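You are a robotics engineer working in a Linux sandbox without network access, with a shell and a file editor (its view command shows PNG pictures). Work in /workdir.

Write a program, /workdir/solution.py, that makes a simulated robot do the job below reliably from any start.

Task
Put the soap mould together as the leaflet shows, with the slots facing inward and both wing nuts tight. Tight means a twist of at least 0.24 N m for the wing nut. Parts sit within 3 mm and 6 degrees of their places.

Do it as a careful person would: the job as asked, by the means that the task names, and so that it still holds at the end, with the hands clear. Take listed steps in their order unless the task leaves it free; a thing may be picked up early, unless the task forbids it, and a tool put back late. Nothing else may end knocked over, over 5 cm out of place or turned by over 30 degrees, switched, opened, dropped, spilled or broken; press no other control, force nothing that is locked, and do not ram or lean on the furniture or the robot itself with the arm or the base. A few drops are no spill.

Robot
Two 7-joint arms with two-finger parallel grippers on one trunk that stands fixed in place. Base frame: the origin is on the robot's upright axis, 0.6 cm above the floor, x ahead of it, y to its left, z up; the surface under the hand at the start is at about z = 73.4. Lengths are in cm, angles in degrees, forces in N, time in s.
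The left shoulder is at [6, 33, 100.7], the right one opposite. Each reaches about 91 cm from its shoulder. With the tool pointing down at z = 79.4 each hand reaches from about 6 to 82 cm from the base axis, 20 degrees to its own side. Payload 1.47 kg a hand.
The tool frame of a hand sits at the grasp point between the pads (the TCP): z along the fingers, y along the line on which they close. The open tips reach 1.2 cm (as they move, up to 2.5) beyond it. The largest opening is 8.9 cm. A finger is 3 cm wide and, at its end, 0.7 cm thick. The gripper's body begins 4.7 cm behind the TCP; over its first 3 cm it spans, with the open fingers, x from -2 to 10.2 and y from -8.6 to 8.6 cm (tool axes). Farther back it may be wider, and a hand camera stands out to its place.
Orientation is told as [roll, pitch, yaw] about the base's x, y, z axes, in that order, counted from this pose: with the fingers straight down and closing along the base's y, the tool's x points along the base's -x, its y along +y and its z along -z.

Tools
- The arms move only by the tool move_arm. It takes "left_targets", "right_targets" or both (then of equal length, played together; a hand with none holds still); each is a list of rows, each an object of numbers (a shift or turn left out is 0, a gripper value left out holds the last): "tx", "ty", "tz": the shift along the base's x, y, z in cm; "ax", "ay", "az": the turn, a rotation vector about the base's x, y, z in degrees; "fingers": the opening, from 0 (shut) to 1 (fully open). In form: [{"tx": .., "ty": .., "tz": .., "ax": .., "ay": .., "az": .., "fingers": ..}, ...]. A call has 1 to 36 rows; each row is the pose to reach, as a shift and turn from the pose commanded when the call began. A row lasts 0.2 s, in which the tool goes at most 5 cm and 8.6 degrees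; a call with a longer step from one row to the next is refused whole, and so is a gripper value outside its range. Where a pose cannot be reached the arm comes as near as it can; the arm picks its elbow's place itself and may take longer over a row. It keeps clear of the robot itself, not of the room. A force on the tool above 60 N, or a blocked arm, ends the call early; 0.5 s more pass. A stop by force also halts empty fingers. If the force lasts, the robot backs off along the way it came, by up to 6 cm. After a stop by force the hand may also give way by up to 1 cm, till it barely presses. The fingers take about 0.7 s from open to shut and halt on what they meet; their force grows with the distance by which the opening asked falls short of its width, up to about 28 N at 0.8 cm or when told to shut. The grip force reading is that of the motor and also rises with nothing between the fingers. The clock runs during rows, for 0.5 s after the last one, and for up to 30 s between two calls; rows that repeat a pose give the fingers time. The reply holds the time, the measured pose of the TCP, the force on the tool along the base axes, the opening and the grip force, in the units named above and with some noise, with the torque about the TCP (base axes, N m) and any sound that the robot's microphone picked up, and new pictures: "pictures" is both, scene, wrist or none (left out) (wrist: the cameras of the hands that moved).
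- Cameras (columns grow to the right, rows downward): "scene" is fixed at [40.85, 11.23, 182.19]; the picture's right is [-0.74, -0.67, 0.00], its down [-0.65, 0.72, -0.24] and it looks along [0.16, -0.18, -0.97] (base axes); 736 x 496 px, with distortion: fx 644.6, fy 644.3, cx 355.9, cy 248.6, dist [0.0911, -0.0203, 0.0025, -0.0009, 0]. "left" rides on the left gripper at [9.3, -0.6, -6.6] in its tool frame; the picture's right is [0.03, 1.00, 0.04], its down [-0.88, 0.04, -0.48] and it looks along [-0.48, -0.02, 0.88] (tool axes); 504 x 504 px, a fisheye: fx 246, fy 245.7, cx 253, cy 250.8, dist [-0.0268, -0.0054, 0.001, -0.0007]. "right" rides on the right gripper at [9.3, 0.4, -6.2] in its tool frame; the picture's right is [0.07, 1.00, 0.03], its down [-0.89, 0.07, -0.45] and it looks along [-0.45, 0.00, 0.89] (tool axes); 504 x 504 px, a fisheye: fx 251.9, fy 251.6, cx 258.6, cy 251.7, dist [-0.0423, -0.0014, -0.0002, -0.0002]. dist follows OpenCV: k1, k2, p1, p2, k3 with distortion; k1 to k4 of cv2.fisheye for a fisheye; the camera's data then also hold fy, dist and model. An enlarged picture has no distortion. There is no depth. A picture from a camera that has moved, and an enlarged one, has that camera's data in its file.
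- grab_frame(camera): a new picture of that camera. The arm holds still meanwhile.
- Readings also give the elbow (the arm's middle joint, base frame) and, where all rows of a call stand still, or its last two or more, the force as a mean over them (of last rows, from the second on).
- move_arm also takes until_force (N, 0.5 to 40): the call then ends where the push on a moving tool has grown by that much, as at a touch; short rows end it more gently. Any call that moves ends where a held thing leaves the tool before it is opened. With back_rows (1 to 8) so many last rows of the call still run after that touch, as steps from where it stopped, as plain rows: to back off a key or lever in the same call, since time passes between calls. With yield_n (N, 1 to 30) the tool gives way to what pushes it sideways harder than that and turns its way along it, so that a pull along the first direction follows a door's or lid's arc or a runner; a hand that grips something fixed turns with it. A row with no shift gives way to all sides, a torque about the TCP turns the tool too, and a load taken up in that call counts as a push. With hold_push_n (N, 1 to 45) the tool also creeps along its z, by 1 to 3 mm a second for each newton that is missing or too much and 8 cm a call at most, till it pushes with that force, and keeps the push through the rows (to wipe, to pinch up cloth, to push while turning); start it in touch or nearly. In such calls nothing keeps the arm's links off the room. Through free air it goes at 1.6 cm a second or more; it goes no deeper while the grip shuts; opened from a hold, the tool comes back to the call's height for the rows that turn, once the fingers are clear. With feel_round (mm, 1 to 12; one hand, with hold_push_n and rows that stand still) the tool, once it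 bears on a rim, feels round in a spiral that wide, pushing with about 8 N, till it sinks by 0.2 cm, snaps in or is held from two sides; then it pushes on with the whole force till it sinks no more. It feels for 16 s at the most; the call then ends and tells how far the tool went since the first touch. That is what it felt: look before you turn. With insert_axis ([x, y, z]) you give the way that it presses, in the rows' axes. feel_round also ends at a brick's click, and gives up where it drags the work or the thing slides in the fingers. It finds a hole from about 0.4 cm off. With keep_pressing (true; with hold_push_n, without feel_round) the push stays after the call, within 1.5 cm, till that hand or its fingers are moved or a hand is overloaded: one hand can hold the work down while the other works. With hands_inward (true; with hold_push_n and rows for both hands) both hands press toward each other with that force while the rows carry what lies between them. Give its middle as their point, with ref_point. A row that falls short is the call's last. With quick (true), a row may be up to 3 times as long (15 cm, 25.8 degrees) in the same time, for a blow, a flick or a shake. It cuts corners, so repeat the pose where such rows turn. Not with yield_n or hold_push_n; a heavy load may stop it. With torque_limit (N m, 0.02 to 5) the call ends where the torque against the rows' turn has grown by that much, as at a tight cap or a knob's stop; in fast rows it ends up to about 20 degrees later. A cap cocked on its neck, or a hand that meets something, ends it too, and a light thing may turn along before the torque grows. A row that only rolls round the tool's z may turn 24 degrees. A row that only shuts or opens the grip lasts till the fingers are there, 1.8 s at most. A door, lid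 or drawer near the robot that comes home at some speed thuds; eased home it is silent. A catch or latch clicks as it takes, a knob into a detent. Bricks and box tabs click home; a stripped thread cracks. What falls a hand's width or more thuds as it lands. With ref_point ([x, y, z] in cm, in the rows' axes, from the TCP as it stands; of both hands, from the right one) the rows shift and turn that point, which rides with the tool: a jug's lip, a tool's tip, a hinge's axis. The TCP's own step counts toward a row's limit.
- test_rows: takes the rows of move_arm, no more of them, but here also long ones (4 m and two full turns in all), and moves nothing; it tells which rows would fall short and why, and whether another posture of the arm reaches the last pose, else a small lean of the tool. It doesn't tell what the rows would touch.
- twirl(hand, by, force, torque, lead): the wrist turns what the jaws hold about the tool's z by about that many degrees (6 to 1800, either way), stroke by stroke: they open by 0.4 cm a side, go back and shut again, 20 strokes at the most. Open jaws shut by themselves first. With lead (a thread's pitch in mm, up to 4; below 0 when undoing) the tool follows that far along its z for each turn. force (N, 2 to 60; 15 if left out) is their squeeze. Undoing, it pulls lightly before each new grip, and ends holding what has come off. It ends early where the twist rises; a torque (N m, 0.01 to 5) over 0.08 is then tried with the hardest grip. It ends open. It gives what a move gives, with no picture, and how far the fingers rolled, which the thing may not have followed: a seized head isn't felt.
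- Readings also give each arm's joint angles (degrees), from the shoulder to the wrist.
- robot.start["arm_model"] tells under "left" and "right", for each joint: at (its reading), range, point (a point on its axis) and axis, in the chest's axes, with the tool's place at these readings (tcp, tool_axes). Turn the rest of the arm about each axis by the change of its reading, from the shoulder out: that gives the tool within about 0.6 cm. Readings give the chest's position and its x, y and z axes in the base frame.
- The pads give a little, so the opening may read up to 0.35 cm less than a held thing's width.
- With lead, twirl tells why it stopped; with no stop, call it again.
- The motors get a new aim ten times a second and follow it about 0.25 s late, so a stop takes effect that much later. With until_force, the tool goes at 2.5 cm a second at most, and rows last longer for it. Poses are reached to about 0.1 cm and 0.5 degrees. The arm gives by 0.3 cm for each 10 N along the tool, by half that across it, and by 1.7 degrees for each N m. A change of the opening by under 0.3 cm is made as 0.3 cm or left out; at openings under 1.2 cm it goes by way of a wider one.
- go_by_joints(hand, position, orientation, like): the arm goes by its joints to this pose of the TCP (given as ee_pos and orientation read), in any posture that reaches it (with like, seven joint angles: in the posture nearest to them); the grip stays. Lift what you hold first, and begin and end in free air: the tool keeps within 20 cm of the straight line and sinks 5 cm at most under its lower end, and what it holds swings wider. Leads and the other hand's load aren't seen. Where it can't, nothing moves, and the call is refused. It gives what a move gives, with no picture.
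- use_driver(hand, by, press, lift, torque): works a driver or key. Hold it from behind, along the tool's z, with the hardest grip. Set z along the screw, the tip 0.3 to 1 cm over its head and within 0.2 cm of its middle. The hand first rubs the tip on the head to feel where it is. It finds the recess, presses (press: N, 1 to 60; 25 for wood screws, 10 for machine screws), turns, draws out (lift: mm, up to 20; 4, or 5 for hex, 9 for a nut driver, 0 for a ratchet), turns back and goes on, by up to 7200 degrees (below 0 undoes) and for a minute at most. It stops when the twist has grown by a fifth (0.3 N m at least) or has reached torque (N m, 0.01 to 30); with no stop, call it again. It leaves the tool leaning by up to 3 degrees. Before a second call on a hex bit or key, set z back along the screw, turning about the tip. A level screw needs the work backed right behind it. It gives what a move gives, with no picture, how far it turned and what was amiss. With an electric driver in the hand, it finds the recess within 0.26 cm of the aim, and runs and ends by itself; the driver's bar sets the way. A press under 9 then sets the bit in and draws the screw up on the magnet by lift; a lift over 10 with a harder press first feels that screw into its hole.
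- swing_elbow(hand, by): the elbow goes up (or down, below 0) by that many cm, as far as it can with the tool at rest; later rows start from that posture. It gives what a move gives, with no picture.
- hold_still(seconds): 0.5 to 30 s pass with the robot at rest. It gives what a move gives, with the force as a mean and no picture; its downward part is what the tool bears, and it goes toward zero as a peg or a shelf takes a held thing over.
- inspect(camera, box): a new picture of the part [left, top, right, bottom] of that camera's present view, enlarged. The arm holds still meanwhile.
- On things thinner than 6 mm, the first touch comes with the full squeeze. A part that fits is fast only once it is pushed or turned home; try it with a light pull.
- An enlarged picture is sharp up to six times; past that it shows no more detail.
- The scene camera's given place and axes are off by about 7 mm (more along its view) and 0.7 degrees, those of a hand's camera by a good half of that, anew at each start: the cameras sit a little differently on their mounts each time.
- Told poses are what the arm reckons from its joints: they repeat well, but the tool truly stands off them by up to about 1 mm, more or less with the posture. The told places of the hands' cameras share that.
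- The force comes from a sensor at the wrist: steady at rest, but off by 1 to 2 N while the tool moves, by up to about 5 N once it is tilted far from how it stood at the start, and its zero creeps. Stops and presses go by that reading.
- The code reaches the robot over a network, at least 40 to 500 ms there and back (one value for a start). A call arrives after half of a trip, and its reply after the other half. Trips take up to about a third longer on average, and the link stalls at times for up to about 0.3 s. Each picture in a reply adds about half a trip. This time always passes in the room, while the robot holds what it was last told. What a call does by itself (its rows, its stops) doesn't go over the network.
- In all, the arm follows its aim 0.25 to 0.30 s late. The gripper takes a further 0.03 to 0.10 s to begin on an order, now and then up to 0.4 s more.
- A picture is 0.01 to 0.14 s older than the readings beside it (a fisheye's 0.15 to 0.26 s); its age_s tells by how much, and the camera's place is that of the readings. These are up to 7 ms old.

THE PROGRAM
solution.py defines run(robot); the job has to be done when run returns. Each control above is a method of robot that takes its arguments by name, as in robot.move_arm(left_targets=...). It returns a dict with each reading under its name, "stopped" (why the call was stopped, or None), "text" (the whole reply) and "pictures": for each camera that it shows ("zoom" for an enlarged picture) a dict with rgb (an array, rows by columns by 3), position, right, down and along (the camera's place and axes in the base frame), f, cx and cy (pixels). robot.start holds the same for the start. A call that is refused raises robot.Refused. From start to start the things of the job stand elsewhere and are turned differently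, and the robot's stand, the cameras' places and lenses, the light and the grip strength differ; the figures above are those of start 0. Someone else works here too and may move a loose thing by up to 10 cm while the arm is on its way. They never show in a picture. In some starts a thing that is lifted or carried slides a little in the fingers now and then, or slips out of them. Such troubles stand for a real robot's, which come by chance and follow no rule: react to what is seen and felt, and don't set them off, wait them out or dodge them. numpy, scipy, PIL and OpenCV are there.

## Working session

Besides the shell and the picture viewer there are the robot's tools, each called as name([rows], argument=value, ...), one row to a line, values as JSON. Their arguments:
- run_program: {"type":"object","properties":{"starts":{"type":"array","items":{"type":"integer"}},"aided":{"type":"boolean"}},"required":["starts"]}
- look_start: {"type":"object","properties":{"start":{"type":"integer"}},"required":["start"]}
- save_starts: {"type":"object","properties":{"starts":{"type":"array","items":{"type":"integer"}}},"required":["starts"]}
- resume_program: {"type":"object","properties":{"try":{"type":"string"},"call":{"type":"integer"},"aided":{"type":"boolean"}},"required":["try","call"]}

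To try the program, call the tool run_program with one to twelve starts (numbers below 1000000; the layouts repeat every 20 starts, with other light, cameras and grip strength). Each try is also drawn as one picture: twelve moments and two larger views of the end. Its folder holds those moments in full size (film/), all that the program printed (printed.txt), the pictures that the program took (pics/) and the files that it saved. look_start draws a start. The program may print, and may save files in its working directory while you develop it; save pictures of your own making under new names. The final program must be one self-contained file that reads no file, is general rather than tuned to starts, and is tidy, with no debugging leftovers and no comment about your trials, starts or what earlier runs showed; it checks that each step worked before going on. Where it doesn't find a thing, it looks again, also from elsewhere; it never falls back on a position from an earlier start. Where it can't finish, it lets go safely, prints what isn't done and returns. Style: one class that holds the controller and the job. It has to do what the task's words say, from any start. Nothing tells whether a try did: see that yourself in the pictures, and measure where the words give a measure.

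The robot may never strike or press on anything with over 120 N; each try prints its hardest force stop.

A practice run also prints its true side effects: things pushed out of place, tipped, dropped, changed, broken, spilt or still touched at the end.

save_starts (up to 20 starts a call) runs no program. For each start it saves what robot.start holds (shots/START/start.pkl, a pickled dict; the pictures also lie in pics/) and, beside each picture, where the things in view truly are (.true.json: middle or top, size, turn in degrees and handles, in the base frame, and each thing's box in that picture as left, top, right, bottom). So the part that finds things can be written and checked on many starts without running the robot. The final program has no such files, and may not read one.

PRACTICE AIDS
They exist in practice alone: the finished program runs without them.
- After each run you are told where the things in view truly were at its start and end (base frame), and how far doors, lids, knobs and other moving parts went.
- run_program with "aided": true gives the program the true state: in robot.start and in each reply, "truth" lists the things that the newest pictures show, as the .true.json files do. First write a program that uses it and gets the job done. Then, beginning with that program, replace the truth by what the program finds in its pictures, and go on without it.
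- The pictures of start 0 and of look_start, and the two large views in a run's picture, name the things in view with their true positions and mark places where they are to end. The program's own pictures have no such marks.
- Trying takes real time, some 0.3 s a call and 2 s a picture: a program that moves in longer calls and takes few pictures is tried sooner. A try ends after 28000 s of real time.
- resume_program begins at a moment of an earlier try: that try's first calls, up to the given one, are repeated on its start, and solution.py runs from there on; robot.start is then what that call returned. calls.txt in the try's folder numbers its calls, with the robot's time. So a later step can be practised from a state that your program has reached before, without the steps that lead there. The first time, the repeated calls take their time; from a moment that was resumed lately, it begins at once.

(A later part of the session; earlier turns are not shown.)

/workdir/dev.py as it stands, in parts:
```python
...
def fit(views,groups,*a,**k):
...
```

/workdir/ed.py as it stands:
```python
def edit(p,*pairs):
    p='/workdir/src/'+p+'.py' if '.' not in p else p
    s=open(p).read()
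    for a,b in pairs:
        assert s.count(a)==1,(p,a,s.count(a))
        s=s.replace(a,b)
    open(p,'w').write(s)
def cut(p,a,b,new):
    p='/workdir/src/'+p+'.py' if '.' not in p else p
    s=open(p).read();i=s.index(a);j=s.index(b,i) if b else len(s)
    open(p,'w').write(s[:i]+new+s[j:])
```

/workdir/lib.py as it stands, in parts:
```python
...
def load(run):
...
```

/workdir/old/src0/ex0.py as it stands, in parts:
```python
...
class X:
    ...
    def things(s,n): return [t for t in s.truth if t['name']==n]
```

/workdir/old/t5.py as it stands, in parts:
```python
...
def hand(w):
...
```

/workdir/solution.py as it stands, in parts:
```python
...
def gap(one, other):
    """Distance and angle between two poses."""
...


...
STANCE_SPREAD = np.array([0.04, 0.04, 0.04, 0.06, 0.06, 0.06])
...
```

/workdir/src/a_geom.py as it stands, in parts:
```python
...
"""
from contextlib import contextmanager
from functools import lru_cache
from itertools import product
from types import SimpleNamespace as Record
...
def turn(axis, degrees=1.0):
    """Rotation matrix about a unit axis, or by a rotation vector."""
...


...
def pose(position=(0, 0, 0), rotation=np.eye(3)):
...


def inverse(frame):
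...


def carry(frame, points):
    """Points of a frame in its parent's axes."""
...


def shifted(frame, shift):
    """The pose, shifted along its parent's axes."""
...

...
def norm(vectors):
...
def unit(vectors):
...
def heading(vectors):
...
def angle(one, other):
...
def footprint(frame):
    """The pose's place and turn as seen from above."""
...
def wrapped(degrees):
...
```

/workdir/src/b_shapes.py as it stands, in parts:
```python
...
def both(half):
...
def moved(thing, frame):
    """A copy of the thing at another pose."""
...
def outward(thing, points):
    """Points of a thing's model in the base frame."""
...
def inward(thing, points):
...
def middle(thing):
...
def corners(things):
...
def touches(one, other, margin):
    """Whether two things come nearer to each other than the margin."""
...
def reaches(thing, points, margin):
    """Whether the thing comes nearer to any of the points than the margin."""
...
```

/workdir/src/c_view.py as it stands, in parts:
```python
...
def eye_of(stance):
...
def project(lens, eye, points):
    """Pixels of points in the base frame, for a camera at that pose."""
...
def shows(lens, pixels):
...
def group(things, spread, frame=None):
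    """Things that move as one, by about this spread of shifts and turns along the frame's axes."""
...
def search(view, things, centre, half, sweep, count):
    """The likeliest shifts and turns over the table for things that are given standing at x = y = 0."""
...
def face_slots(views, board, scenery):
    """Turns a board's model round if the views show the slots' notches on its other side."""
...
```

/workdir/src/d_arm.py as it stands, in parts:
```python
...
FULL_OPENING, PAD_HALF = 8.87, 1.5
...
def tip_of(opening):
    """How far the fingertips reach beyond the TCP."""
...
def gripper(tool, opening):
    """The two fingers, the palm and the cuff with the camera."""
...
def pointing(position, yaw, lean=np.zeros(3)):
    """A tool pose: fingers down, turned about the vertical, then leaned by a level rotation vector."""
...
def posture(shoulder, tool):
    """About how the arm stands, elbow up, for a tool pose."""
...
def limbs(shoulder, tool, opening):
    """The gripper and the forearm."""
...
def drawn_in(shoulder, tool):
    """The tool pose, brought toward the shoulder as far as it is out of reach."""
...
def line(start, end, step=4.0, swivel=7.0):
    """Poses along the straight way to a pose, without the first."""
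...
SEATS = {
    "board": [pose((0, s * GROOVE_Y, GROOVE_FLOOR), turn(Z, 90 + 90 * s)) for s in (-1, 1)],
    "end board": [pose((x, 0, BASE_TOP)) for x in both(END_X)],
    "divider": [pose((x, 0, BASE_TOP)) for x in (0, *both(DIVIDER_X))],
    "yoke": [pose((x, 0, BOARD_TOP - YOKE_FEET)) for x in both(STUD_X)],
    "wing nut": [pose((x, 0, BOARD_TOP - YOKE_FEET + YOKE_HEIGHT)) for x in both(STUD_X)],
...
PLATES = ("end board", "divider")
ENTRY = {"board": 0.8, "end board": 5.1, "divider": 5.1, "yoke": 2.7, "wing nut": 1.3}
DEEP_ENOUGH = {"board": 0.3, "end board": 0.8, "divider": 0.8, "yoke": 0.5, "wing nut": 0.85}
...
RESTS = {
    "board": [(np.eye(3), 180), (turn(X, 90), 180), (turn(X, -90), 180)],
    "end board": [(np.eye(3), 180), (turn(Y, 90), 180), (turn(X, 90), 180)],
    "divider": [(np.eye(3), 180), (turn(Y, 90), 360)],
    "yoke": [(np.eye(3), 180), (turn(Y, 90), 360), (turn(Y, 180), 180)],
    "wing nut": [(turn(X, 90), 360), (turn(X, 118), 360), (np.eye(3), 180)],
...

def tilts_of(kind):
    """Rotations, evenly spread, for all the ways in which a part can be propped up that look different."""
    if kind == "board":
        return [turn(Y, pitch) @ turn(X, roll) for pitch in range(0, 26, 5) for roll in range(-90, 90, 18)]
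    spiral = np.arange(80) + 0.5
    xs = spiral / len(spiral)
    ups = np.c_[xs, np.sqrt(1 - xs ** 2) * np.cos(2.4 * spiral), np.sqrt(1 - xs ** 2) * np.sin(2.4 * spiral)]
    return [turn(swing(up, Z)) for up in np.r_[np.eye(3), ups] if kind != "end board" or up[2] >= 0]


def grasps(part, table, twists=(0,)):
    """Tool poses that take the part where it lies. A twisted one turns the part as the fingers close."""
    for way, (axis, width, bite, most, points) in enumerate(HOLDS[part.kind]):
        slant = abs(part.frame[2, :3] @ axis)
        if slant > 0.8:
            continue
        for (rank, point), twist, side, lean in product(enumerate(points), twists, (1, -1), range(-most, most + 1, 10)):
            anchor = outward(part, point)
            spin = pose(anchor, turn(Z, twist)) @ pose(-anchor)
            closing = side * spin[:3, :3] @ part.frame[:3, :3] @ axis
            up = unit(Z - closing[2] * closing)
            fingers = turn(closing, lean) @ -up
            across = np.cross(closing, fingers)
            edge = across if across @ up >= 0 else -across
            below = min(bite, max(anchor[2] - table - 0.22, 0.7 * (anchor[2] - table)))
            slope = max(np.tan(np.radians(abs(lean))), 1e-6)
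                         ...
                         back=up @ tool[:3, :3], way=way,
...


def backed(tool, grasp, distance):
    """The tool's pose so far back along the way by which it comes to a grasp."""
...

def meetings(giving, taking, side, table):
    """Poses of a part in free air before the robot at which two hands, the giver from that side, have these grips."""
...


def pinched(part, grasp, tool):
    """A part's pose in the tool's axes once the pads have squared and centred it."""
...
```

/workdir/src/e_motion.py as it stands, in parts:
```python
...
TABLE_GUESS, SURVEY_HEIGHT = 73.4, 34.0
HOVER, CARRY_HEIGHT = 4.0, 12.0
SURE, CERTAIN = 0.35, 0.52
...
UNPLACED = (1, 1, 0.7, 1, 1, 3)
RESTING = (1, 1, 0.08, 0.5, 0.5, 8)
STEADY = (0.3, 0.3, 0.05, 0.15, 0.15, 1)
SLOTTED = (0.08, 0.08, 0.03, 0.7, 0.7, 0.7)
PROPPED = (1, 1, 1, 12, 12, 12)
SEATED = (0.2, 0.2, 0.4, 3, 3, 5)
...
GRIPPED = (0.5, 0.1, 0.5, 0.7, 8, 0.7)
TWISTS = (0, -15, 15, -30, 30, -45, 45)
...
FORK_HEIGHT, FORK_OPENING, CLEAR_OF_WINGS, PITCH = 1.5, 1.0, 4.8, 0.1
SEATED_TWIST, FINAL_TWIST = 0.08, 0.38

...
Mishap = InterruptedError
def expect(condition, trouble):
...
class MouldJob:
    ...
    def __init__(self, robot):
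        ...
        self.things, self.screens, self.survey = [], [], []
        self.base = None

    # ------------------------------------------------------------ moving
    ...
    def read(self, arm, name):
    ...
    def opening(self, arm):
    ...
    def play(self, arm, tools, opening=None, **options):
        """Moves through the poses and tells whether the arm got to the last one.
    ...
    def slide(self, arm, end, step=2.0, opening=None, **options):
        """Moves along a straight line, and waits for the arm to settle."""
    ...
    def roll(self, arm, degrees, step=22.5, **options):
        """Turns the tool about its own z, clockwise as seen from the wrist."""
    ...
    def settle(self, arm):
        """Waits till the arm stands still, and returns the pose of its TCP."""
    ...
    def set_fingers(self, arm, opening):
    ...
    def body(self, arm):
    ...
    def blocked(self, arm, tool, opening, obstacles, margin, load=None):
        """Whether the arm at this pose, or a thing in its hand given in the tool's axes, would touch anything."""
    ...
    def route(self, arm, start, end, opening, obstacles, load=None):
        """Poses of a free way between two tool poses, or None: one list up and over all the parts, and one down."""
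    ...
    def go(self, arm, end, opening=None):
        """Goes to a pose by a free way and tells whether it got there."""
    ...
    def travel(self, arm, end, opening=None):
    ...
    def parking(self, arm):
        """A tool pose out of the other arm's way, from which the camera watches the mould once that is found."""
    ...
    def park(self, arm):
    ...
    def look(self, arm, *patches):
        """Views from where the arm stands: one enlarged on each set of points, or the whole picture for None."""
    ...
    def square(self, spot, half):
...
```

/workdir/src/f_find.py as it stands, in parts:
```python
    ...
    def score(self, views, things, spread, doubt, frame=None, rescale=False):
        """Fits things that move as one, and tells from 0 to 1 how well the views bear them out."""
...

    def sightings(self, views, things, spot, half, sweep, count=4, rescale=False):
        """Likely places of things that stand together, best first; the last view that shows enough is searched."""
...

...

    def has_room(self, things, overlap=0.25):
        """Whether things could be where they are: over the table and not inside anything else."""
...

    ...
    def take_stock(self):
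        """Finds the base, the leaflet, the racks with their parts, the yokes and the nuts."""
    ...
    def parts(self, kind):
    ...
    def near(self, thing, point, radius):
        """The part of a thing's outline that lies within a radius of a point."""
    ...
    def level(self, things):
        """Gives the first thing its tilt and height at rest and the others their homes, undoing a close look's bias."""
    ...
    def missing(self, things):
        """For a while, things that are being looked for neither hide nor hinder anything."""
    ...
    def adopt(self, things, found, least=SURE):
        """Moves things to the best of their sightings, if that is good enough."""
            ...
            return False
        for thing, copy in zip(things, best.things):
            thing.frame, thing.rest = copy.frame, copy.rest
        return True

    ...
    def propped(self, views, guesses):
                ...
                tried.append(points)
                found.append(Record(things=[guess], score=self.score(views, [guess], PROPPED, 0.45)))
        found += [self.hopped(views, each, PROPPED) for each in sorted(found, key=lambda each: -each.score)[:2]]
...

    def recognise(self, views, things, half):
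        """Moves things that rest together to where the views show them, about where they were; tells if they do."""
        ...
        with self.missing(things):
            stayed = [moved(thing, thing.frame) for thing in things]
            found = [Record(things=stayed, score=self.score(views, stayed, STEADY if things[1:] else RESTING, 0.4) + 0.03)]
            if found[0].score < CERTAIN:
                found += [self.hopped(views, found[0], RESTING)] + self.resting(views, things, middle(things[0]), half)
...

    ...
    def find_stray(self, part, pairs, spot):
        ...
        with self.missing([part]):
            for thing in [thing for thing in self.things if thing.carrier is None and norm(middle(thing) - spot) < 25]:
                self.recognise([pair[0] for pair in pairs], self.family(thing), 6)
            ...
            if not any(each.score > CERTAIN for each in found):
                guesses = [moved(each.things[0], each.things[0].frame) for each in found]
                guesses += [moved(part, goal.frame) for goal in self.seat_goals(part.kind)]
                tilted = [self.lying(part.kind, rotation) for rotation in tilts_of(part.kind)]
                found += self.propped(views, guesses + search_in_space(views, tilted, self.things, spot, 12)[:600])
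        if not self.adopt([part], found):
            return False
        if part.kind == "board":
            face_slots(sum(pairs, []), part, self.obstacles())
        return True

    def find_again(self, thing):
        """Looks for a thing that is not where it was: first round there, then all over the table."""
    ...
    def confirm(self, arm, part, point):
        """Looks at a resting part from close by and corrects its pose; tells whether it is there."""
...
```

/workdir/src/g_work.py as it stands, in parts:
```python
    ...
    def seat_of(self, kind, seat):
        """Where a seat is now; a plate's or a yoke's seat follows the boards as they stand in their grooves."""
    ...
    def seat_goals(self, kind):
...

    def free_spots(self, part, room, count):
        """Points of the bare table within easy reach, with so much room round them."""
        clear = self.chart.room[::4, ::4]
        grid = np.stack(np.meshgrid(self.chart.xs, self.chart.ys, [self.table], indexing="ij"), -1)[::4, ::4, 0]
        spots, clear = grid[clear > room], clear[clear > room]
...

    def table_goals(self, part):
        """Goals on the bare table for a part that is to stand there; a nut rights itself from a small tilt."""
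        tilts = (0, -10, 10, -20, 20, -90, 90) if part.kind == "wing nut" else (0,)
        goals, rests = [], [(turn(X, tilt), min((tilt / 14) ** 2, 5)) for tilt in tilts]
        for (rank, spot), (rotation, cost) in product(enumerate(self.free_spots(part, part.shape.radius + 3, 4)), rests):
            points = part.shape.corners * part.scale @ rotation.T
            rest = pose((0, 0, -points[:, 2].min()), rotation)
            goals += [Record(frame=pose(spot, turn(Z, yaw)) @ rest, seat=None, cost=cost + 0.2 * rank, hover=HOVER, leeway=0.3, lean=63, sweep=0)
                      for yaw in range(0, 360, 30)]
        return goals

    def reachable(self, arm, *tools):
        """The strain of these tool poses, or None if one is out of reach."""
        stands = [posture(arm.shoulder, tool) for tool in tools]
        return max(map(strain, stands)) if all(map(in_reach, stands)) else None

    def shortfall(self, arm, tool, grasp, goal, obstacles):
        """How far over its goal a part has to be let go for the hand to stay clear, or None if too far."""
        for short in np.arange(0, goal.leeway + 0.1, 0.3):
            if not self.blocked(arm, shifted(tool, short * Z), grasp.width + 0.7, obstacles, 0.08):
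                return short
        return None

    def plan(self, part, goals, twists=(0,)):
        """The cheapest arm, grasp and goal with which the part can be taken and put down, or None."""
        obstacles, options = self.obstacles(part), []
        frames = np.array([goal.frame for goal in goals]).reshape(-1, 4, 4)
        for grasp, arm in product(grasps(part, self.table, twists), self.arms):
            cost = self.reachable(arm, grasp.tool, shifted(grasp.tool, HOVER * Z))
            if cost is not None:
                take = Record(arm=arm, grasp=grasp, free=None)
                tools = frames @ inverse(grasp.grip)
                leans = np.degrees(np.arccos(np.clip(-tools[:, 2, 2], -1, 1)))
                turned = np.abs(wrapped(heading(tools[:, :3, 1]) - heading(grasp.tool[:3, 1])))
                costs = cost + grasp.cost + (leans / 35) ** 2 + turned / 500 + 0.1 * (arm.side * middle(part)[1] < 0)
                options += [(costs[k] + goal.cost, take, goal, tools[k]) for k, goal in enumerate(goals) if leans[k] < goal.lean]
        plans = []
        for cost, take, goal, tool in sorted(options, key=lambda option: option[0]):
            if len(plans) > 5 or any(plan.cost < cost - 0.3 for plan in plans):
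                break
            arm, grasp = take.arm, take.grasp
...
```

```bash
cd /workdir && python3 - <<'EOF'
from ed import *
cut('g_work','    def table_goals(',None,'''    def table_goals(self, part):
        """Goals on the bare table for a part that is to stand there; a nut rights itself from a small tilt."""
        tilts = {"wing nut": (0, -10, 10, -20, 20), "divider": ()}.get(part.kind, (0,))
        goals = []
        for (rank, spot), tilt in product(enumerate(self.free_spots(part, 4)), tilts):
            rest = pose(-(part.shape.corners * part.scale @ turn(X, tilt)[2]).min() * Z, turn(X, tilt))
            goals += [Record(frame=pose(spot, turn(Z, yaw)) @ rest, seat=None, cost=(tilt / 14) ** 2 + 0.2 * rank,
                             hover=HOVER, leeway=0.3, lean=63, sweep=0) for yaw in range(0, 360, 30)]
        return goals

    def reachable(self, arm, *tools):
        """The strain of these tool poses; it is infinite if one is out of reach."""
        stands = [posture(arm.shoulder, tool) for tool in tools]
        return max(map(strain, stands)) if all(map(in_reach, stands)) else np.inf

    def shortfall(self, arm, tool, width, goal, obstacles):
        """How far over its goal a part has to be let go for the hand to stay clear; infinite if that is too far."""
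        for short in np.arange(0, goal.leeway + 0.1, 0.3):
            if not self.blocked(arm, shifted(tool, short * Z), width + 0.7, obstacles, 0.08):
                return short
        return np.inf

    def takes(self, part, twists=(0,)):
        """The grasps of a part that an arm can reach, cheapest first."""
        takes = [Record(arm=arm, grasp=grasp, free=None, cost=grasp.cost + 0.1 * (arm.side * middle(part)[1] < 0)
                        + self.reachable(arm, grasp.tool, backed(grasp.tool, grasp, HOVER)))
                 for grasp, arm in product(grasps(part, self.table, twists), self.arms)]
        return sorted((take for take in takes if take.cost < np.inf), key=lambda take: take.cost)

    def can_take(self, take, part):
        """Whether the hand has room for a grasp."""
        if take.free is None:
            grasp = take.grasp
            take.free = not (any(self.blocked(take.arm, backed(grasp.tool, grasp, rise), grasp.opening,
                                              self.obstacles(part), margin) for rise, margin in ((0, 0.2), (HOVER, 0.5)))
                             or any(touches(limb, part, 0.6) for limb in gripper(grasp.tool, grasp.width)[2:]))
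        return take.free

    def delivery(self, take, goal, part):
        """The cost of bringing a part to a goal with a grasp; infinite if that can't be done."""
        tool = goal.frame @ inverse(take.grasp.grip)
        rolled = [tool @ pose(rotation=turn(Z, each)) for each in range(0, goal.sweep + 1, 20)]
        cost = self.reachable(take.arm, shifted(tool, goal.hover * Z), *rolled)
        if cost < np.inf:
            cost += 0.4 * self.shortfall(take.arm, tool, take.grasp.width, goal, self.obstacles(part))
        return cost

    def can_carry(self, take, part, frame):
        """Whether there is a way for the part from where it is taken to a pose."""
        grasp = take.grasp
        return self.route(take.arm, backed(grasp.tool, grasp, HOVER), frame @ inverse(grasp.grip), grasp.width,
                          self.obstacles(part), moved(part, grasp.grip)) is not None

    def plan(self, part, goals, twists=(0,)):
        """The cheapest way for one hand to take the part and put it on one of the goals, or None."""
        options, frames = [], np.reshape([goal.frame for goal in goals], (-1, 4, 4))
        for take in self.takes(part, twists) if goals else []:
            tools = frames @ inverse(take.grasp.grip)
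            leans = np.degrees(np.arccos(np.clip(-tools[:, 2, 2], -1, 1)))
            turned = np.abs(wrapped(heading(tools[:, :3, 1]) - heading(take.grasp.tool[:3, 1])))
            costs = take.cost + (leans / 35) ** 2 + turned / 500
            options += [(costs[k] + goal.cost, take, goal) for k, goal in enumerate(goals) if leans[k] < goal.lean]
        plans = []
        for cost, take, goal in sorted(options, key=lambda option: option[0]):
            if len(plans) > 5 or any(plan.cost < cost - 0.3 for plan in plans):
                break
            cost += self.delivery(take, goal, part) if self.can_take(take, part) else np.inf
            if cost < np.inf:
                plans.append(Record(takes=[take], goal=goal, cost=cost))
        return next((plan for plan in sorted(plans, key=lambda plan: plan.cost)
                     if self.can_carry(plan.takes[0], part, shifted(plan.goal.frame, plan.goal.hover * Z))), None)

    def meeting(self, first, second, part):
        """A pose of the part at which it can pass from the first hand's grasp to the second's, or None."""
        def stations(frame):
            tools = [frame @ inverse(take.grasp.grip) for take in (first, second)]
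            return [(take, tool, backed(tool, take.grasp, distance))
                    for take, tool, distance in zip((first, second), tools, (RETREAT, HOVER))]

        options = [(sum(self.reachable(take.arm, tool, back) + (angle(tool[:3, 2], -Z) / 50) ** 2
                        for take, tool, back in stations(frame)), frame)
                   for frame in meetings(first.grasp.grip, second.grasp.grip, first.arm.side, self.table)]
        for cost, frame in sorted(options, key=lambda option: option[0])[:4]:
            others = [limbs(take.arm.shoulder, tool, take.grasp.opening) for take, tool, _ in stations(frame)[::-1]]
            obstacles = self.obstacles(part) + [moved(part, frame)]
            if cost < np.inf and self.can_carry(first, part, frame) and all(
                    self.route(take.arm, self.parking(take.arm), back, FULL_OPENING, obstacles + other)
                    for (take, _, back), other in zip(stations(frame), others)):
                return frame
        return None

    def plan_handover(self, part):
        """The cheapest way to a seat on which one hand takes the part and passes it to the other, or None."""
        firsts = list(islice((take for take in self.takes(part) if self.can_take(take, part)), 30))
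        seconds = [(take.cost + self.delivery(take, goal, part), take, goal) for goal in self.seat_goals(part.kind)
                   for arm in self.arms for take in islice((take for take in self.takes(moved(part, goal.frame))
                                                            if take.arm is arm and take.grasp.way == 0), 30)]
        pairs = sorted(((first.cost + cost, first, second, goal) for first, (cost, second, goal) in product(firsts, seconds)
                        if cost < np.inf and first.arm is not second.arm), key=lambda pair: pair[0])
        for cost, first, second, goal in islice((pair for pair in pairs if go_together(pair[1].grasp, pair[2].grasp)), 40):
            frame = self.meeting(first, second, part)
            if frame is not None:
                return Record(takes=[first, second], meeting=frame, goal=goal, cost=cost)
        return None

    def plan_clearing(self, part):
        """A way just to take a part out of an awkward place, or None."""
        return next((Record(takes=[take], goal=None) for take in self.takes(part) if self.can_take(take, part)), None)

    def choose(self, kind):
        """A loose part and the most direct plan for it; one that has strayed from its rack comes first."""
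        loose = sorted((part for part in self.parts(kind) if part.seat is None), key=lambda part: middle(part)[0])
        planners = [lambda part: self.plan(part, self.seat_goals(kind)),
                    lambda part: self.plan(part, self.table_goals(part), TWISTS if kind == "wing nut" else (0,)),
                    lambda part: kind != "wing nut" and self.plan_handover(part),
                    self.plan_clearing]
        for racked, planner, part in product((False, True), planners, loose):
            plan = racked == bool(part.carrier) and planner(part)
            if plan:
                return part, plan
        raise RuntimeError(f"no {kind} can be taken")

    # ------------------------------------------------------------ taking and putting down

    def grasp(self, arm, part, grasp, tool):
        """Closes the fingers on a part, coming from a little way back."""
        self.slide(arm, backed(tool, grasp, HOVER - 1))
        width = self.set_fingers(arm, 0) if self.slide(arm, tool, 0.4, until_force=6) else 0
        if not max(0.5 * grasp.width, grasp.width - 0.45) < width < grasp.width + 0.25:
            self.set_fingers(arm, grasp.opening)
            self.slide(arm, backed(tool, grasp, HOVER), 0.5)
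            raise Mishap("the fingers missed it")
        arm.load, arm.grip, arm.width = part, pinched(part, grasp, self.tool(arm)), width
        part.carrier = part.seat = None

    def pick(self, part, take):
        """Takes the part and lifts it, unless a close look finds it somewhere else."""
        arm, grasp, planned = take.arm, take.grasp, part.frame
        expect(self.go(arm, backed(grasp.tool, grasp, HOVER), grasp.opening), "the hand did not get to it")
        expect(self.confirm(arm, part, outward(part, grasp.point)), "it is not where it was")
        tool = part.frame @ inverse(planned) @ grasp.tool
        distance, degrees = gap(tool, grasp.tool)
        if distance > 1 or degrees > 10:
            return False
        self.grasp(arm, part, grasp, tool)
        self.slide(arm, backed(tool, grasp, HOVER), 0.5)
        return True

    def let_go(self, arm, play, away):
        arm.load = None
        self.set_fingers(arm, arm.width + play)
        self.slide(arm, shifted(arm.aim, away), 1.0)

    def see_load(self, arm, views):
        """Corrects the pose of the part in the hand, which may have slid and turned between the pads."""
        part, pads = arm.load, self.tool(arm) @ pose(1.5 * Z)
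        frames = [part.frame] + [part.frame @ pose(rotation=turn(Z, 180))] * (part.kind == "board")
        slid = [pads @ pose((x, 0, z), turn(Y, tilt)) @ inverse(pads) @ part.frame
                for (x, z), tilt in product(((0, 0), (0, 1), (-1, 0.5), (1, 0.5)), (0, -8, 8, -22, 22))]
        with self.missing([part]):
            found = [self.sighting(views, [moved(part, frame)], GRIPPED, doubt, pads)
                     for frame, doubt in product(frames, (0.15, 0.5))]
            if not any(each.score > CERTAIN for each in found):
                found += [self.sighting(views, [moved(part, frame)], GRIPPED, 0.4, pads) for frame in slid]
        expect(self.adopt([part], found, SURE - 0.05), "it sits badly in the fingers")
        arm.grip = inverse(self.tool(arm)) @ part.frame

    def look_at_load(self, arm, part):
        return self.look(arm, None, self.near(part, carry(self.tool(arm), 3 * Z), 9))

    def hand_over(self, part, plan):
        """Passes the part from the first hand of the plan to the second."""
        (giver, giving), (taker, taking) = ((take.arm, take.grasp) for take in plan.takes)
        expect(self.go(giver, plan.meeting @ inverse(giver.grip)), "there is no way to the other hand")
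        self.see_load(giver, self.look_at_load(giver, part))
        ready = backed(part.frame @ inverse(taking.grip), taking, HOVER)
        expect(self.travel(taker, ready, taking.opening), "the other hand did not get to it")
        self.see_load(giver, self.look_at_load(giver, part) + self.look_at_load(taker, part))
        self.grasp(taker, part, taking, part.frame @ inverse(taking.grip))
        self.let_go(giver, 1.6, RETREAT * giver.aim[:3, :3] @ giving.back)

    def put_down(self, arm, goal):
        """Stands the part in the hand on the table."""
        part, tool = arm.load, goal.frame @ inverse(arm.grip)
        expect(self.go(arm, shifted(tool, HOVER * Z)), "there is no way to put it down")
        self.lower(arm, tool, 0, -0.2)
        self.let_go(arm, 1.7, HOVER * Z)
        part.frame = part.rest = shifted(footprint(part.frame), self.table * Z)

    def set_aside(self, arm):
        """Lowers what the hand holds, however it sits there, onto the bare table and lets go of it."""
        while arm.load:
            with suppress(Mishap):
                height = arm.aim[2, 3] - corners([arm.load] + self.body(arm))[:, 2].min()
                for spot, spin in product(self.free_spots(arm.load, 12), (0, 60, -60, 120, -120, 180)):
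                    tool = pose(spot + (height + 6) * Z, turn(Z, spin) @ arm.aim[:3, :3])
                    if self.reachable(arm, tool) < 1 and self.go(arm, tool):
                        break
                self.slide(arm, shifted(arm.aim, (self.table + height - 1 - arm.aim[2, 3]) * Z), 0.25, until_force=4)
                self.let_go(arm, 2.5, 8 * Z)

    # ------------------------------------------------------------ fitting parts

    def see_mould(self, arm, part, *patches):
        """Corrects the mould's pose and returns views of a part over it, by this hand and by the idle one."""
        views, family = self.look(arm, None, *patches), self.family(self.base)
        if not self.recognise(views, family, 11):
            return None
        if part.kind in PLATES:
            fit(views, [group([thing], SLOTTED, thing.frame) for thing in family if thing.kind == "board"],
                self.obstacles(), 0.08)
        if self.other(arm).parked:
            around = np.vstack([patches[0] + offset for offset in product(both(2), both(2), (0, -5))])
            aside = self.look(self.other(arm), around)
            slack = [(aside[0].stance.slack, 3 * STANCE_SPREAD)]
            if fit(aside, [group(family, FIXED)], self.obstacles(), 0.3, slack) > SURE - 0.1:
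                views += aside
        return views

    def seated_tool(self, arm, goal):
        """The tool's pose when the part in the hand is on its seat."""
        return self.seat_of(arm.load.kind, goal.seat) @ pose(rotation=turn(Z, goal.spin)) @ inverse(arm.grip)

    def line_up(self, arm, goal):
        """Brings the part in the hand right over its seat, by sight."""
        part = arm.load
        for _ in range(6):
            hover = shifted(self.seated_tool(arm, goal), goal.hover * self.base.frame[:3, 2])
            distance, degrees = gap(hover, self.tool(arm))
            (self.slide if distance < 1.5 and degrees < 8 else self.go)(arm, hover)
            points = self.near(part, carry(self.tool(arm), 2 * Z), 9)
            foot = points[points[:, 2] < points[:, 2].min() + 0.5]
            under = np.vstack([foot + offset for offset in product(both(1), both(1), (0, -2))])
            views = self.see_mould(arm, part, points, under)
            if not views:
                self.find_again(self.base)
                continue
            self.see_load(arm, views)
            foot = part.shape.box[::2]
            off = inward(moved(part, self.seated_tool(arm, goal) @ arm.grip), outward(part, foot)) - foot
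            if np.abs(off[:, :2]).max() < 0.3:
                return
        raise Mishap("it does not line up with its seat")

    def height_over(self, arm, tool):
        return (self.tool(arm)[:3, 3] - tool[:3, 3]) @ self.base.frame[:3, 2]

    def lower(self, arm, tool, entry, short, force=5):
        """Lowers the hand to so far short of a pose, or till something bears it; slowly at the entry and the end."""
        heights = [self.height_over(arm, tool)]
        while heights[-1] > short:
            gently = abs(heights[-1] - entry - 0.1) < 0.55 or heights[-1] < short + 0.7
            heights.append(max(short, heights[-1] - (0.1 if gently else 0.35)))
        tools = [shifted(tool, height * self.base.frame[:3, 2]) for height in heights + [short]]
        self.play(arm, line(arm.aim, tools[0]) + tools[1:], until_force=force)
        return self.height_over(arm, tool)

    def insert(self, arm, goal):
        """Carries the part in the hand to its seat and lowers it in."""
        part = arm.load
        entry = ENTRY[part.kind] * self.scale
        for attempt in range(4):
            self.line_up(arm, goal)
            tool = self.seated_tool(arm, goal)
            short = min(self.shortfall(arm, tool, arm.width, goal, self.obstacles(part)), goal.leeway) or -0.2
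            enough = max(short, 0) + DEEP_ENOUGH[part.kind]
            height = self.lower(arm, tool, entry, short)
            if abs(height - entry) < 0.3 and attempt:
                self.play(arm, [arm.aim] * 3, hold_push_n=5, feel_round=4)
                arm.aim, height = self.tool(arm), self.height_over(arm, tool)
                tool = shifted(arm.aim, -height * Z)
            if enough < height < entry - 0.25:
                height = self.lower(arm, tool, entry, short, 10)
            if height < enough:
                return
            self.slide(arm, shifted(tool, goal.hover * Z), 1.0)
        raise Mishap("it does not go into its seat")

    def note_seated(self, part, goal):
        """Counts a part as fitted; a nut stays as high and as turned as it is, till it is run down."""
        frame = self.seat_of(part.kind, goal.seat) @ pose(rotation=turn(Z, goal.spin))
        if part.kind == "wing nut":
            offset = inverse(frame) @ part.frame
            frame = frame @ pose(offset[2, 3] * Z, footprint(offset)[:3, :3])
        part.carrier, part.seat, part.home = self.base, goal.seat, inverse(self.base.frame) @ frame
        self.level(self.family(self.base))

    def sits_right(self, arm, part):
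        """Looks whether a part that was let go is where it belongs."""
        views = self.see_mould(arm, part, self.near(part, carry(self.tool(arm), 6 * Z), 9))
        if not views:
            return False
        with self.missing([part]):
            seen = self.sighting(views, [part], SEATED, 0.2)
        return seen.score > SURE and norm(middle(seen.things[0]) - middle(part)) < 0.3

    def fit_part(self, arm, goal):
        """Puts the part in the hand on a seat, and presses it home if it sticks on the way."""
        part = arm.load
        self.insert(arm, goal)
        tool = self.seated_tool(arm, goal)
        if part.kind == "wing nut":
            self.roll(arm, min(179, 150 - self.wrist(arm)), hold_push_n=3, torque_limit=0.15)
            arm.aim, arm.trust = self.tool(arm), 1
        self.let_go(arm, 0.8, HOVER * Z)
        self.note_seated(part, goal)
        if self.sits_right(arm, part):
            return
        if part.kind in PLATES:
            above = arm.aim
            self.set_fingers(arm, 0)
            self.slide(arm, tool, 0.2, until_force=8)
            self.slide(arm, above)
        if not self.sits_right(arm, part):
            part.carrier = part.seat = None
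            raise Mishap("it does not sit right")

    def fell_into_place(self, part):
        """Counts a part as fitted if it has been found on a free seat."""
        nearest, straightest = (0.9, 16) if part.kind == "wing nut" else (0.3, 4)
        for goal in self.seat_goals(part.kind):
            distance, degrees = gap(goal.frame, part.frame)
            if distance < nearest and degrees < straightest:
                self.note_seated(part, goal)
                return True
        return False

    def place(self, kind):
        """Gets one more part of this kind onto a seat."""
        for _ in range(12):
            part, plan = self.choose(kind)
            arm = plan.takes[-1].arm
            try:
                if not self.pick(part, plan.takes[0]):
                    continue
                expect(plan.goal, "it has to be laid down somewhere handier")
                if len(plan.takes) > 1:
                    self.hand_over(part, plan)
                if plan.goal.seat is not None:
                    return self.fit_part(arm, plan.goal)
                self.put_down(arm, plan.goal)
            except Mishap as mishap:
                print(f"{kind}: {mishap}")
                for arm in self.arms:
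                    self.set_aside(arm)
                self.find_again(part)
                if self.fell_into_place(part):
                    return None
        raise RuntimeError(f"a {kind} could not be fitted")

    # ------------------------------------------------------------ the nuts

    def wrist(self, arm):
        return self.read(arm, "joint angles")[6]

    def twist(self, arm):
        """The torque with which the work resists a clockwise roll."""
        return -self.read(arm, "torque") @ self.tool(arm)[:3, 2]

    def fork_point(self, nut):
        return carry(nut.frame, (FORK_HEIGHT * self.scale + tip_of(FORK_OPENING)) * Z)

    def reach_wings(self, arm, nut):
        """Comes down on a nut, by sight, with the fingers either side of its wings."""
        def astride():
            tools = [pointing(self.fork_point(nut), heading(nut.frame[:3, 0]) + half) for half in (0, 180)]
            return min(tools, key=lambda tool: abs(posture(arm.shoulder, tool).roll) + gap(tool, arm.aim)[1] / 4)

        for _ in range(3):
            if self.travel(arm, shifted(astride(), HOVER * Z), CLEAR_OF_WINGS):
                views = self.look(arm, None, self.square(middle(nut), 4) + (nut.frame[2, 3] - self.table) * Z)
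                if not self.recognise(views, self.family(self.base), 11):
                    self.find_again(self.base)
                    continue
                self.score(views, [nut], SPINNING, 0.3)
                nut.frame[2, 3] = self.table + nut.home[2, 3]
                tool = astride()
                if gap(shifted(tool, HOVER * Z), arm.aim)[0] < 1.5:
                    self.slide(arm, shifted(tool, 1.5 * Z), opening=2.4)
                    if self.slide(arm, tool, 0.2, until_force=5):
                        return
        raise RuntimeError("a hand cannot get at a nut's wings")

    def fork(self, arm, nut, back):
        """Opens the fingers, rolls back and sets them loosely either side of the nut's wings."""
        self.set_fingers(arm, CLEAR_OF_WINGS)
        self.roll(arm, -back)
        tool = pose(self.fork_point(nut), arm.aim[:3, :3])
        if gap(tool, arm.aim)[0] > 0.12:
            self.slide(arm, tool)
        if self.set_fingers(arm, FORK_OPENING) > FORK_OPENING + 0.6:
            raise RuntimeError("the fingers missed a nut's wings")

    def hold_mould(self, arm, nut):
        """Keeps the mould from turning by gripping a nut's wings, with the camera away from the other hand."""
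        if angle(arm.aim[:3, 0], (middle(self.base) - middle(nut)) * [1, 1, 0]) < 45 and abs(self.wrist(arm)) > 15:
            self.fork(arm, nut, HALF_TURN * np.sign(self.wrist(arm)))
        self.set_fingers(arm, 0)

    def run_down(self, arm, nut):
        """Spins a nut, half a turn at a time, till it bears on the yoke."""
        lowest = self.table + SEATS["wing nut"][nut.seat][2, 3] * self.scale
        self.set_fingers(arm, FORK_OPENING)
        for _ in range(26):
            if self.wrist(arm) > 60:
                self.fork(arm, nut, HALF_TURN)
            start = self.wrist(arm)
            self.roll(arm, min(HALF_TURN, 100 - start), torque_limit=SEATED_TWIST)
            nut.frame[2, 3] = max(lowest, nut.frame[2, 3] - PITCH * (self.wrist(arm) - start) / 360)
            if "torque" in (self.reading["stopped"] or ""):
                return
        raise RuntimeError("a nut does not run down its thread")

    def nudge(self, arm, degrees):
        """Rolls the tool slowly and rests, so that the twist can be read."""
        step = pose(rotation=turn(Z, degrees / 2))
        self.play(arm, [arm.aim @ step] + [arm.aim @ step @ step] * 4)

    def tighten(self, arm, nut):
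        """Grips the wings and turns in small steps; tells whether the full twist was reached."""
        self.fork(arm, nut, HALF_TURN if self.wrist(arm) > 40 else 10)
        self.settle(arm)
        zero, twist, start = self.twist(arm), 0, self.wrist(arm)
        self.set_fingers(arm, 0)
        while twist < FINAL_TWIST and self.wrist(arm) < start + 110:
            self.nudge(arm, np.clip((FINAL_TWIST - twist) / 0.01, 3, 12))
            twist = self.twist(arm) - zero
        for _ in range(8):
            if self.twist(arm) - zero > 0.08:
                self.nudge(arm, -1.5)
        return twist >= FINAL_TWIST

    def fasten(self):
        """Tightens each nut with the hand on its side, while the other hand holds the mould."""
        pairs = list(zip(self.arms, sorted(self.parts("wing nut"), key=lambda nut: -middle(nut)[1])))
        for arm in self.arms:
            self.park(arm)
        for arm, nut in pairs:
            self.reach_wings(arm, nut)
        for working, holding in (pairs, pairs[::-1]):
            self.hold_mould(*holding)
            for _ in range(6):
                self.run_down(*working)
                if self.tighten(*working):
                    self.tight += 1
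                    break

    # ------------------------------------------------------------ the whole job

    def stand_down(self):
        """Puts down what the hands hold and takes them away from the work."""
        for arm in self.arms:
            if not arm.load and not arm.parked:
                self.set_fingers(arm, max(2, self.opening(arm)))
                self.slide(arm, drawn_in(arm.shoulder, shifted(arm.aim, HOVER * Z)), 1.0)
        for arm in self.arms:
            self.set_aside(arm)
            self.park(arm)

    def run(self):
        try:
            self.take_stock()
            for kind in SEATS:
                while self.seat_goals(kind):
                    self.place(kind)
            self.fasten()
        except (RuntimeError, self.robot.Refused) as trouble:
            print(f"Stopped: {trouble}")
        with suppress(self.robot.Refused):
            self.stand_down()
        left = {f"{kind} to fit": len(SEATS[kind]) - sum(part.seat is not None for part in self.parts(kind)) for kind in SEATS}
        left = [f"{count} x {what}" for what, count in {**left, "wing nut to tighten": 2 - self.tight}.items() if count]
        print("Not done: " + ", ".join(left) if left else "The mould is put together and both wing nuts are tight.")


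''')
edit('g_work',('''    def free_spots(self, part, room, count):
        """Points of the bare table within easy reach, with so much room round them."""
        clear = self.chart.room[::4, ::4]
''','''    def free_spots(self, part, count):
        """Points of the bare table within easy reach, with room for the part round them."""
        clear, room = self.chart.room[::4, ::4], min(part.shape.radius, 6) + 3
'''))
edit('a_geom',("from contextlib import contextmanager","from contextlib import contextmanager, suppress"),("from itertools import product","from itertools import islice, product"))
edit('d_arm',("""            up = unit(Z - closing[2] * closing)
""","""            up = unit(Z - closing[2] * closing)
            if reaches(part, np.array([anchor + 2.6 * up]), 0):
                continue
"""),("""def meetings(""",'''def go_together(one, other):
    """Whether two hands can have these grasps of a part at the same time."""
    hands = [gripper(inverse(grasp.grip), grasp.opening) for grasp in (one, other)]
    return not any(touches(a, b, 1.0 if a.kind == b.kind == "finger" else 2.5) for a, b in product(*hands))


def meetings('''))
edit('e_motion',("HOVER, CARRY_HEIGHT = 4.0, 12.0","HOVER, RETREAT, CARRY_HEIGHT = 4.0, 10.0, 12.0"),
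("FELT = ","SPINNING = (0.05, 0.05, 0.1, 1, 1, 15)\nFIXED = (0.001,) * 6\nFELT = "),
("SEATED_TWIST, FINAL_TWIST = 0.08, 0.38","SEATED_TWIST, FINAL_TWIST, HALF_TURN = 0.08, 0.38, 179.9"),
("        self.base = None\n","        self.base, self.tight = None, 0\n"))
cut('f_find','    def sightings(','    def has_room(','''    def sighting(self, views, things, *how):
        """Copies of the things, fitted to the views, with their score."""
        copies = [moved(thing, thing.frame) for thing in things]
        return Record(things=copies, score=self.score(views, copies, *how))

    def sightings(self, views, things, spot, half, sweep, count=4, rescale=False):
        """Likely places of things that stand together, best first; the last view that shows enough is searched."""
        area, spread = self.square(spot, 0.5 * (half + things[0].shape.radius)), UNPLACED if rescale else RESTING
        wide = [view for view in views if shows(view.lens, project(view.lens, eye_of(view.stance), area)).all()]
        found = [self.sighting(views, [moved(thing, frame @ thing.frame) for thing in things], spread, 0.3, None, rescale)
                 for frame in search((views[:1] + wide)[-1], things, spot, half, sweep, count)]
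        found.sort(key=lambda each: -each.score)
        return [self.hopped(views, found[0], spread)] + found[1:]

    def hopped(self, views, found, spread):
        """A sighting of a big thing, or a better one close by: its repeating edges can catch a fit beside its place."""
        while found.things[0].shape.radius > 8 and 0.05 < found.score < CERTAIN:
            hops = [found.things[0].frame[:3, :3] @ hop * side for hop, side in product((1.1 * X, 2.3 * X, 1.1 * Y), both(1))]
            best = max((self.sighting(views, [moved(thing, shifted(thing.frame, hop)) for thing in found.things], spread, 0.3)
                        for hop in hops), key=lambda each: each.score)
            if best.score < found.score + 0.05:
                break
            found = best
        return found

''')
edit('f_find',("""                found.append(Record(things=[guess], score=self.score(views, [guess], PROPPED, 0.45)))""","""                found.append(self.sighting(views, [guess], PROPPED, 0.45))"""),
("""            stayed = [moved(thing, thing.frame) for thing in things]
            found = [Record(things=stayed, score=self.score(views, stayed, STEADY if things[1:] else RESTING, 0.4) + 0.03)]
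""","""            found = [self.sighting(views, things, STEADY if things[1:] else RESTING, 0.4)]
            found[0].score += 0.03
"""),
("""            for thing in [thing for thing in self.things if thing.carrier is None and norm(middle(thing) - spot) < 25]:""","""            for thing in [thing for thing in self.things if thing.kind not in RESTS and norm(middle(thing) - spot) < 25]:"""),
("""                guesses = [moved(each.things[0], each.things[0].frame) for each in found]
""","""                guesses = [each.things[0] for each in found]
"""),
("""        if not self.adopt([part], found):
            return False
        if part.kind == "board":
            face_slots(sum(pairs, []), part, self.obstacles())
        return True
""","""        return self.adopt([part], found)
"""),
("""        for thing, copy in zip(things, best.things):
            thing.frame, thing.rest = copy.frame, copy.rest
""","""        for thing, copy in zip(things, best.things):
            thing.frame, thing.rest = (frame @ likeliest_way_up(copy, thing) for frame in (copy.frame, copy.rest))
"""),
("""        if part.kind == "board":
            face_slots(views, part, self.obstacles())
        return part.carrier""","""        if part.kind == "board" and part.frame[2, 2] > 0.9:
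            face_slots(views, part, self.obstacles())
        return part.carrier"""))
edit('d_arm',("def tilts_of(",'''def likeliest_way_up(seen, before):
    """Boards look the same upside down: the step, if any, to the likelier of a sighted one's two poses."""
    likelihood = 2 * seen.frame[2, 2] + seen.frame[:3, 0] @ before.frame[:3, 0]
    flipped = seen.kind in ("board", "end board") and likelihood < 0
    return pose(seen.shape.high[2] * seen.scale * Z, turn(Y, 180)) if flipped else pose()


def tilts_of('''))
EOF
cat mock.py mk.sh
```

```text
# offline stand-in: perfect arm, no vision; checks planning and control flow
exec(open('/workdir/lib.py').read())
def log(*a): pass
class Mock:
    class Refused(Exception): pass
    def __init__(s,n):
        s.start=pickle.load(open(f'/workdir/shots/{n}/start.pkl','rb')); s.r={k:v for k,v in s.start.items() if k!='pictures'}; s.t=0;s.calls=0;s.tw=0;s.spun=0
    def put(s,h,F):
        s.r[h+'_ee_pos']=F[:3,3].tolist(); s.r[h+'_orientation']=euler(F@pose(rotation=DOWN)).tolist()
        a=getattr(s.job,h); s.r[h+'_joint angles']=[0,0,0,0,0,0,-posture(a.shoulder,F).roll]
    def out(s,stop=None): s.calls+=1; return {**s.r,'stopped':stop,'t':s.t,'text':''}
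    def move_arm(s,left_targets=None,right_targets=None,**o):
        h='left' if left_targets else 'right'; rows=left_targets or right_targets; a=getattr(s.job,h); F0=s.job.tool(a);prev=F0;assert len(rows)<=36
        j0=s.r[h+'_joint angles'][6];stop=None
        for r in rows:
            g=lambda *k:np.array([r.get(x,0) for x in k])
            F=pose(F0[:3,3]+g('tx','ty','tz'),turn(g('ax','ay','az'))@F0[:3,:3]);d,an=gap(prev,F)
            assert d<=5 and (an<=8.6 or (an<=24 and d<1e-3)),(d,an);prev=F;s.t+=0.2
            st=posture(a.shoulder,F); assert st.stretch<STRETCH+0.8 and abs(st.roll)<175 or s.calls<5,(st.stretch,st.roll)
            if 'fingers' in r: s.r[h+'_opening']=max(r['fingers']*8.87,s.width if r['fingers']==0 else 0)
        s.put(h,F); dj=s.r[h+'_joint angles'][6]-j0
        if o.get('torque_limit')==SEATED_TWIST:
            s.spun+=dj
            if s.spun>1700: stop='torque';s.spun=0;s.tw=0
        if o.get('torque_limit')==0.5: s.tw+=dj*.006
        s.r[h+'_torque']=[0,0,s.tw]
        return s.out(stop)
    def hold_still(s,seconds): return s.out()
    def swing_elbow(s,**k): return s.out()
KIND={'mould base':'base','slotted board':'board','end board':'end board','wooden yoke':'yoke','white divider':'divider','wing nut':'wing nut','divider rack':'plate rack','board rack':'board rack'}
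def make_job(n,seed=None):
    m=Mock(n);j=m.job=MouldJob(m);T=truth(n);tb=[t for t in T if t['name']=='mould base'][0]
    j.table,j.scale=tb['foot_top_z'][0],tb['size'][0]/33;rng=np.random.default_rng(seed)
    at=lambda t:pose((*t['centre'][:2],0),turn(Z,t['yaw']))
    def add(F,ts):
        ts=[moved(t,F@t.frame) for t in ts]
        for r in ts[1:]:
            if r.kind=='board' and rng.random()<.5: r.frame=r.frame@pose(rotation=turn(Z,180))
            r.carrier,r.home=ts[0],inverse(ts[0].frame)@r.frame
        j.things+=ts
    leaf=None
    for t in T:
        k=KIND.get(t['name'])
        if k=='board rack': add(at(t),[j.standing(k)]+[j.standing('board',(0,y,.8)) for y in both(2.8)]);rack=t
        elif k=='plate rack': add(at(t),[j.standing(k)]+[j.standing('end board',(x,0,.6)) for x in both(8)]+[j.standing('divider',(x,0,.6)) for x in(-4,0,4)])
        elif k in('base','yoke'): add(at(t),[j.standing(k)])
        elif k=='wing nut': add(at(t)@pose(rotation=turn(Z,0 if seed is None else 180*rng.integers(2))),[j.lying(k,turn(X,90))])
        elif t['name']=='leaflet': leaf=t
    if not leaf and j.parts('board rack'): leaf=dict(centre=np.add(rack['centre'],(22,-3,0)) if n not in(13,14,15,19) else (101,rack['centre'][1],0),yaw=-90,size=[43,20,27])
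    if leaf:
        yaw=wrapped(leaf['yaw']+90); yaw=wrapped(yaw+180) if abs(yaw)>90 else yaw
        wedge=[(x,y,z) for x,z in((-.3,0),(.42*29.5,29.5),(22,0)) for y in both(leaf['size'][0]/2+1)]
        j.screens=[make_thing('leaflet',pose((*leaf['centre'][:2],j.table),turn(Z,yaw))@pose((-leaf['size'][1]/2,0,0)),shape=make_shape([wedge]))]
    j.base=j.parts('base')[0]
    xs,ys=np.arange(10,108,CHART_CELL),np.arange(-70,70,CHART_CELL)
    j.chart=Record(xs=xs,ys=ys,bare=((xs>26)[:,None]&(xs<80)[:,None]&(abs(ys)<55)[None]).astype(np.uint8))
    j.table_edge=biggest_patch(j.chart,((xs>24)[:,None]&(abs(ys)<58)[None]).astype(np.uint8)).astype(np.float32)
    for a in j.arms: m.put(a.name,j.parking(a)); j.note(m.out()); a.aim=j.tool(a); a.parked=True
    m.calls=5
    j.look=lambda *a:[];j.confirm=lambda *a:True;j.see_load=lambda *a:True;j.see_mould=lambda *a:True;j.check_seat=lambda *a:True;j.take_stock=lambda:None;j.review=lambda:None
    def fa(t): raise RuntimeError('mishap')
    j.find_again=fa
    j.plans=[];pick=j.pick
    def p(part,plan): m.width=plan.grasp.width; j.plans.append((part.kind,plan)); return pick(part,plan)
    j.pick=p
    return j
def lean(F): return angle(F[:3,2],-Z)
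def story(j): return ' '.join(f"{k[0]}{p.arm.name[0].upper()}{'' if p.goal.seat is not None else '>'}{lean(p.grasp.tool):.0f}"+(f"/{lean(p.tool):.0f}" if p.goal.seat is None else '') for k,p in j.plans)
if __name__=='__main__':
  for n in map(int,sys.argv[1:]):
    j=make_job(n);t0=time.time();err=''
    try: j.run()
    except Exception as e:
        import traceback;err=repr(e)+' '+' '.join(f.name for f in traceback.extract_tb(e.__traceback__)[2:])
    print(n,len(j.things),len(j.screens),story(j),f'cpu {time.time()-t0:.0f} calls {j.robot.calls}',err,flush=True)
#!/bin/bash
# mk.sh script args...: splits the args over two processes
s=$1; shift; a=(); b=(); i=0
for x in "$@"; do if ((i++%2)); then b+=($x); else a+=($x); fi; done
export OMP_NUM_THREADS=1 OPENBLAS_NUM_THREADS=1
python3 $s "${a[@]}" > v/m1.txt 2>&1 & python3 $s "${b[@]}" > v/m2.txt 2>&1; wait; cat v/m1.txt v/m2.txt
```

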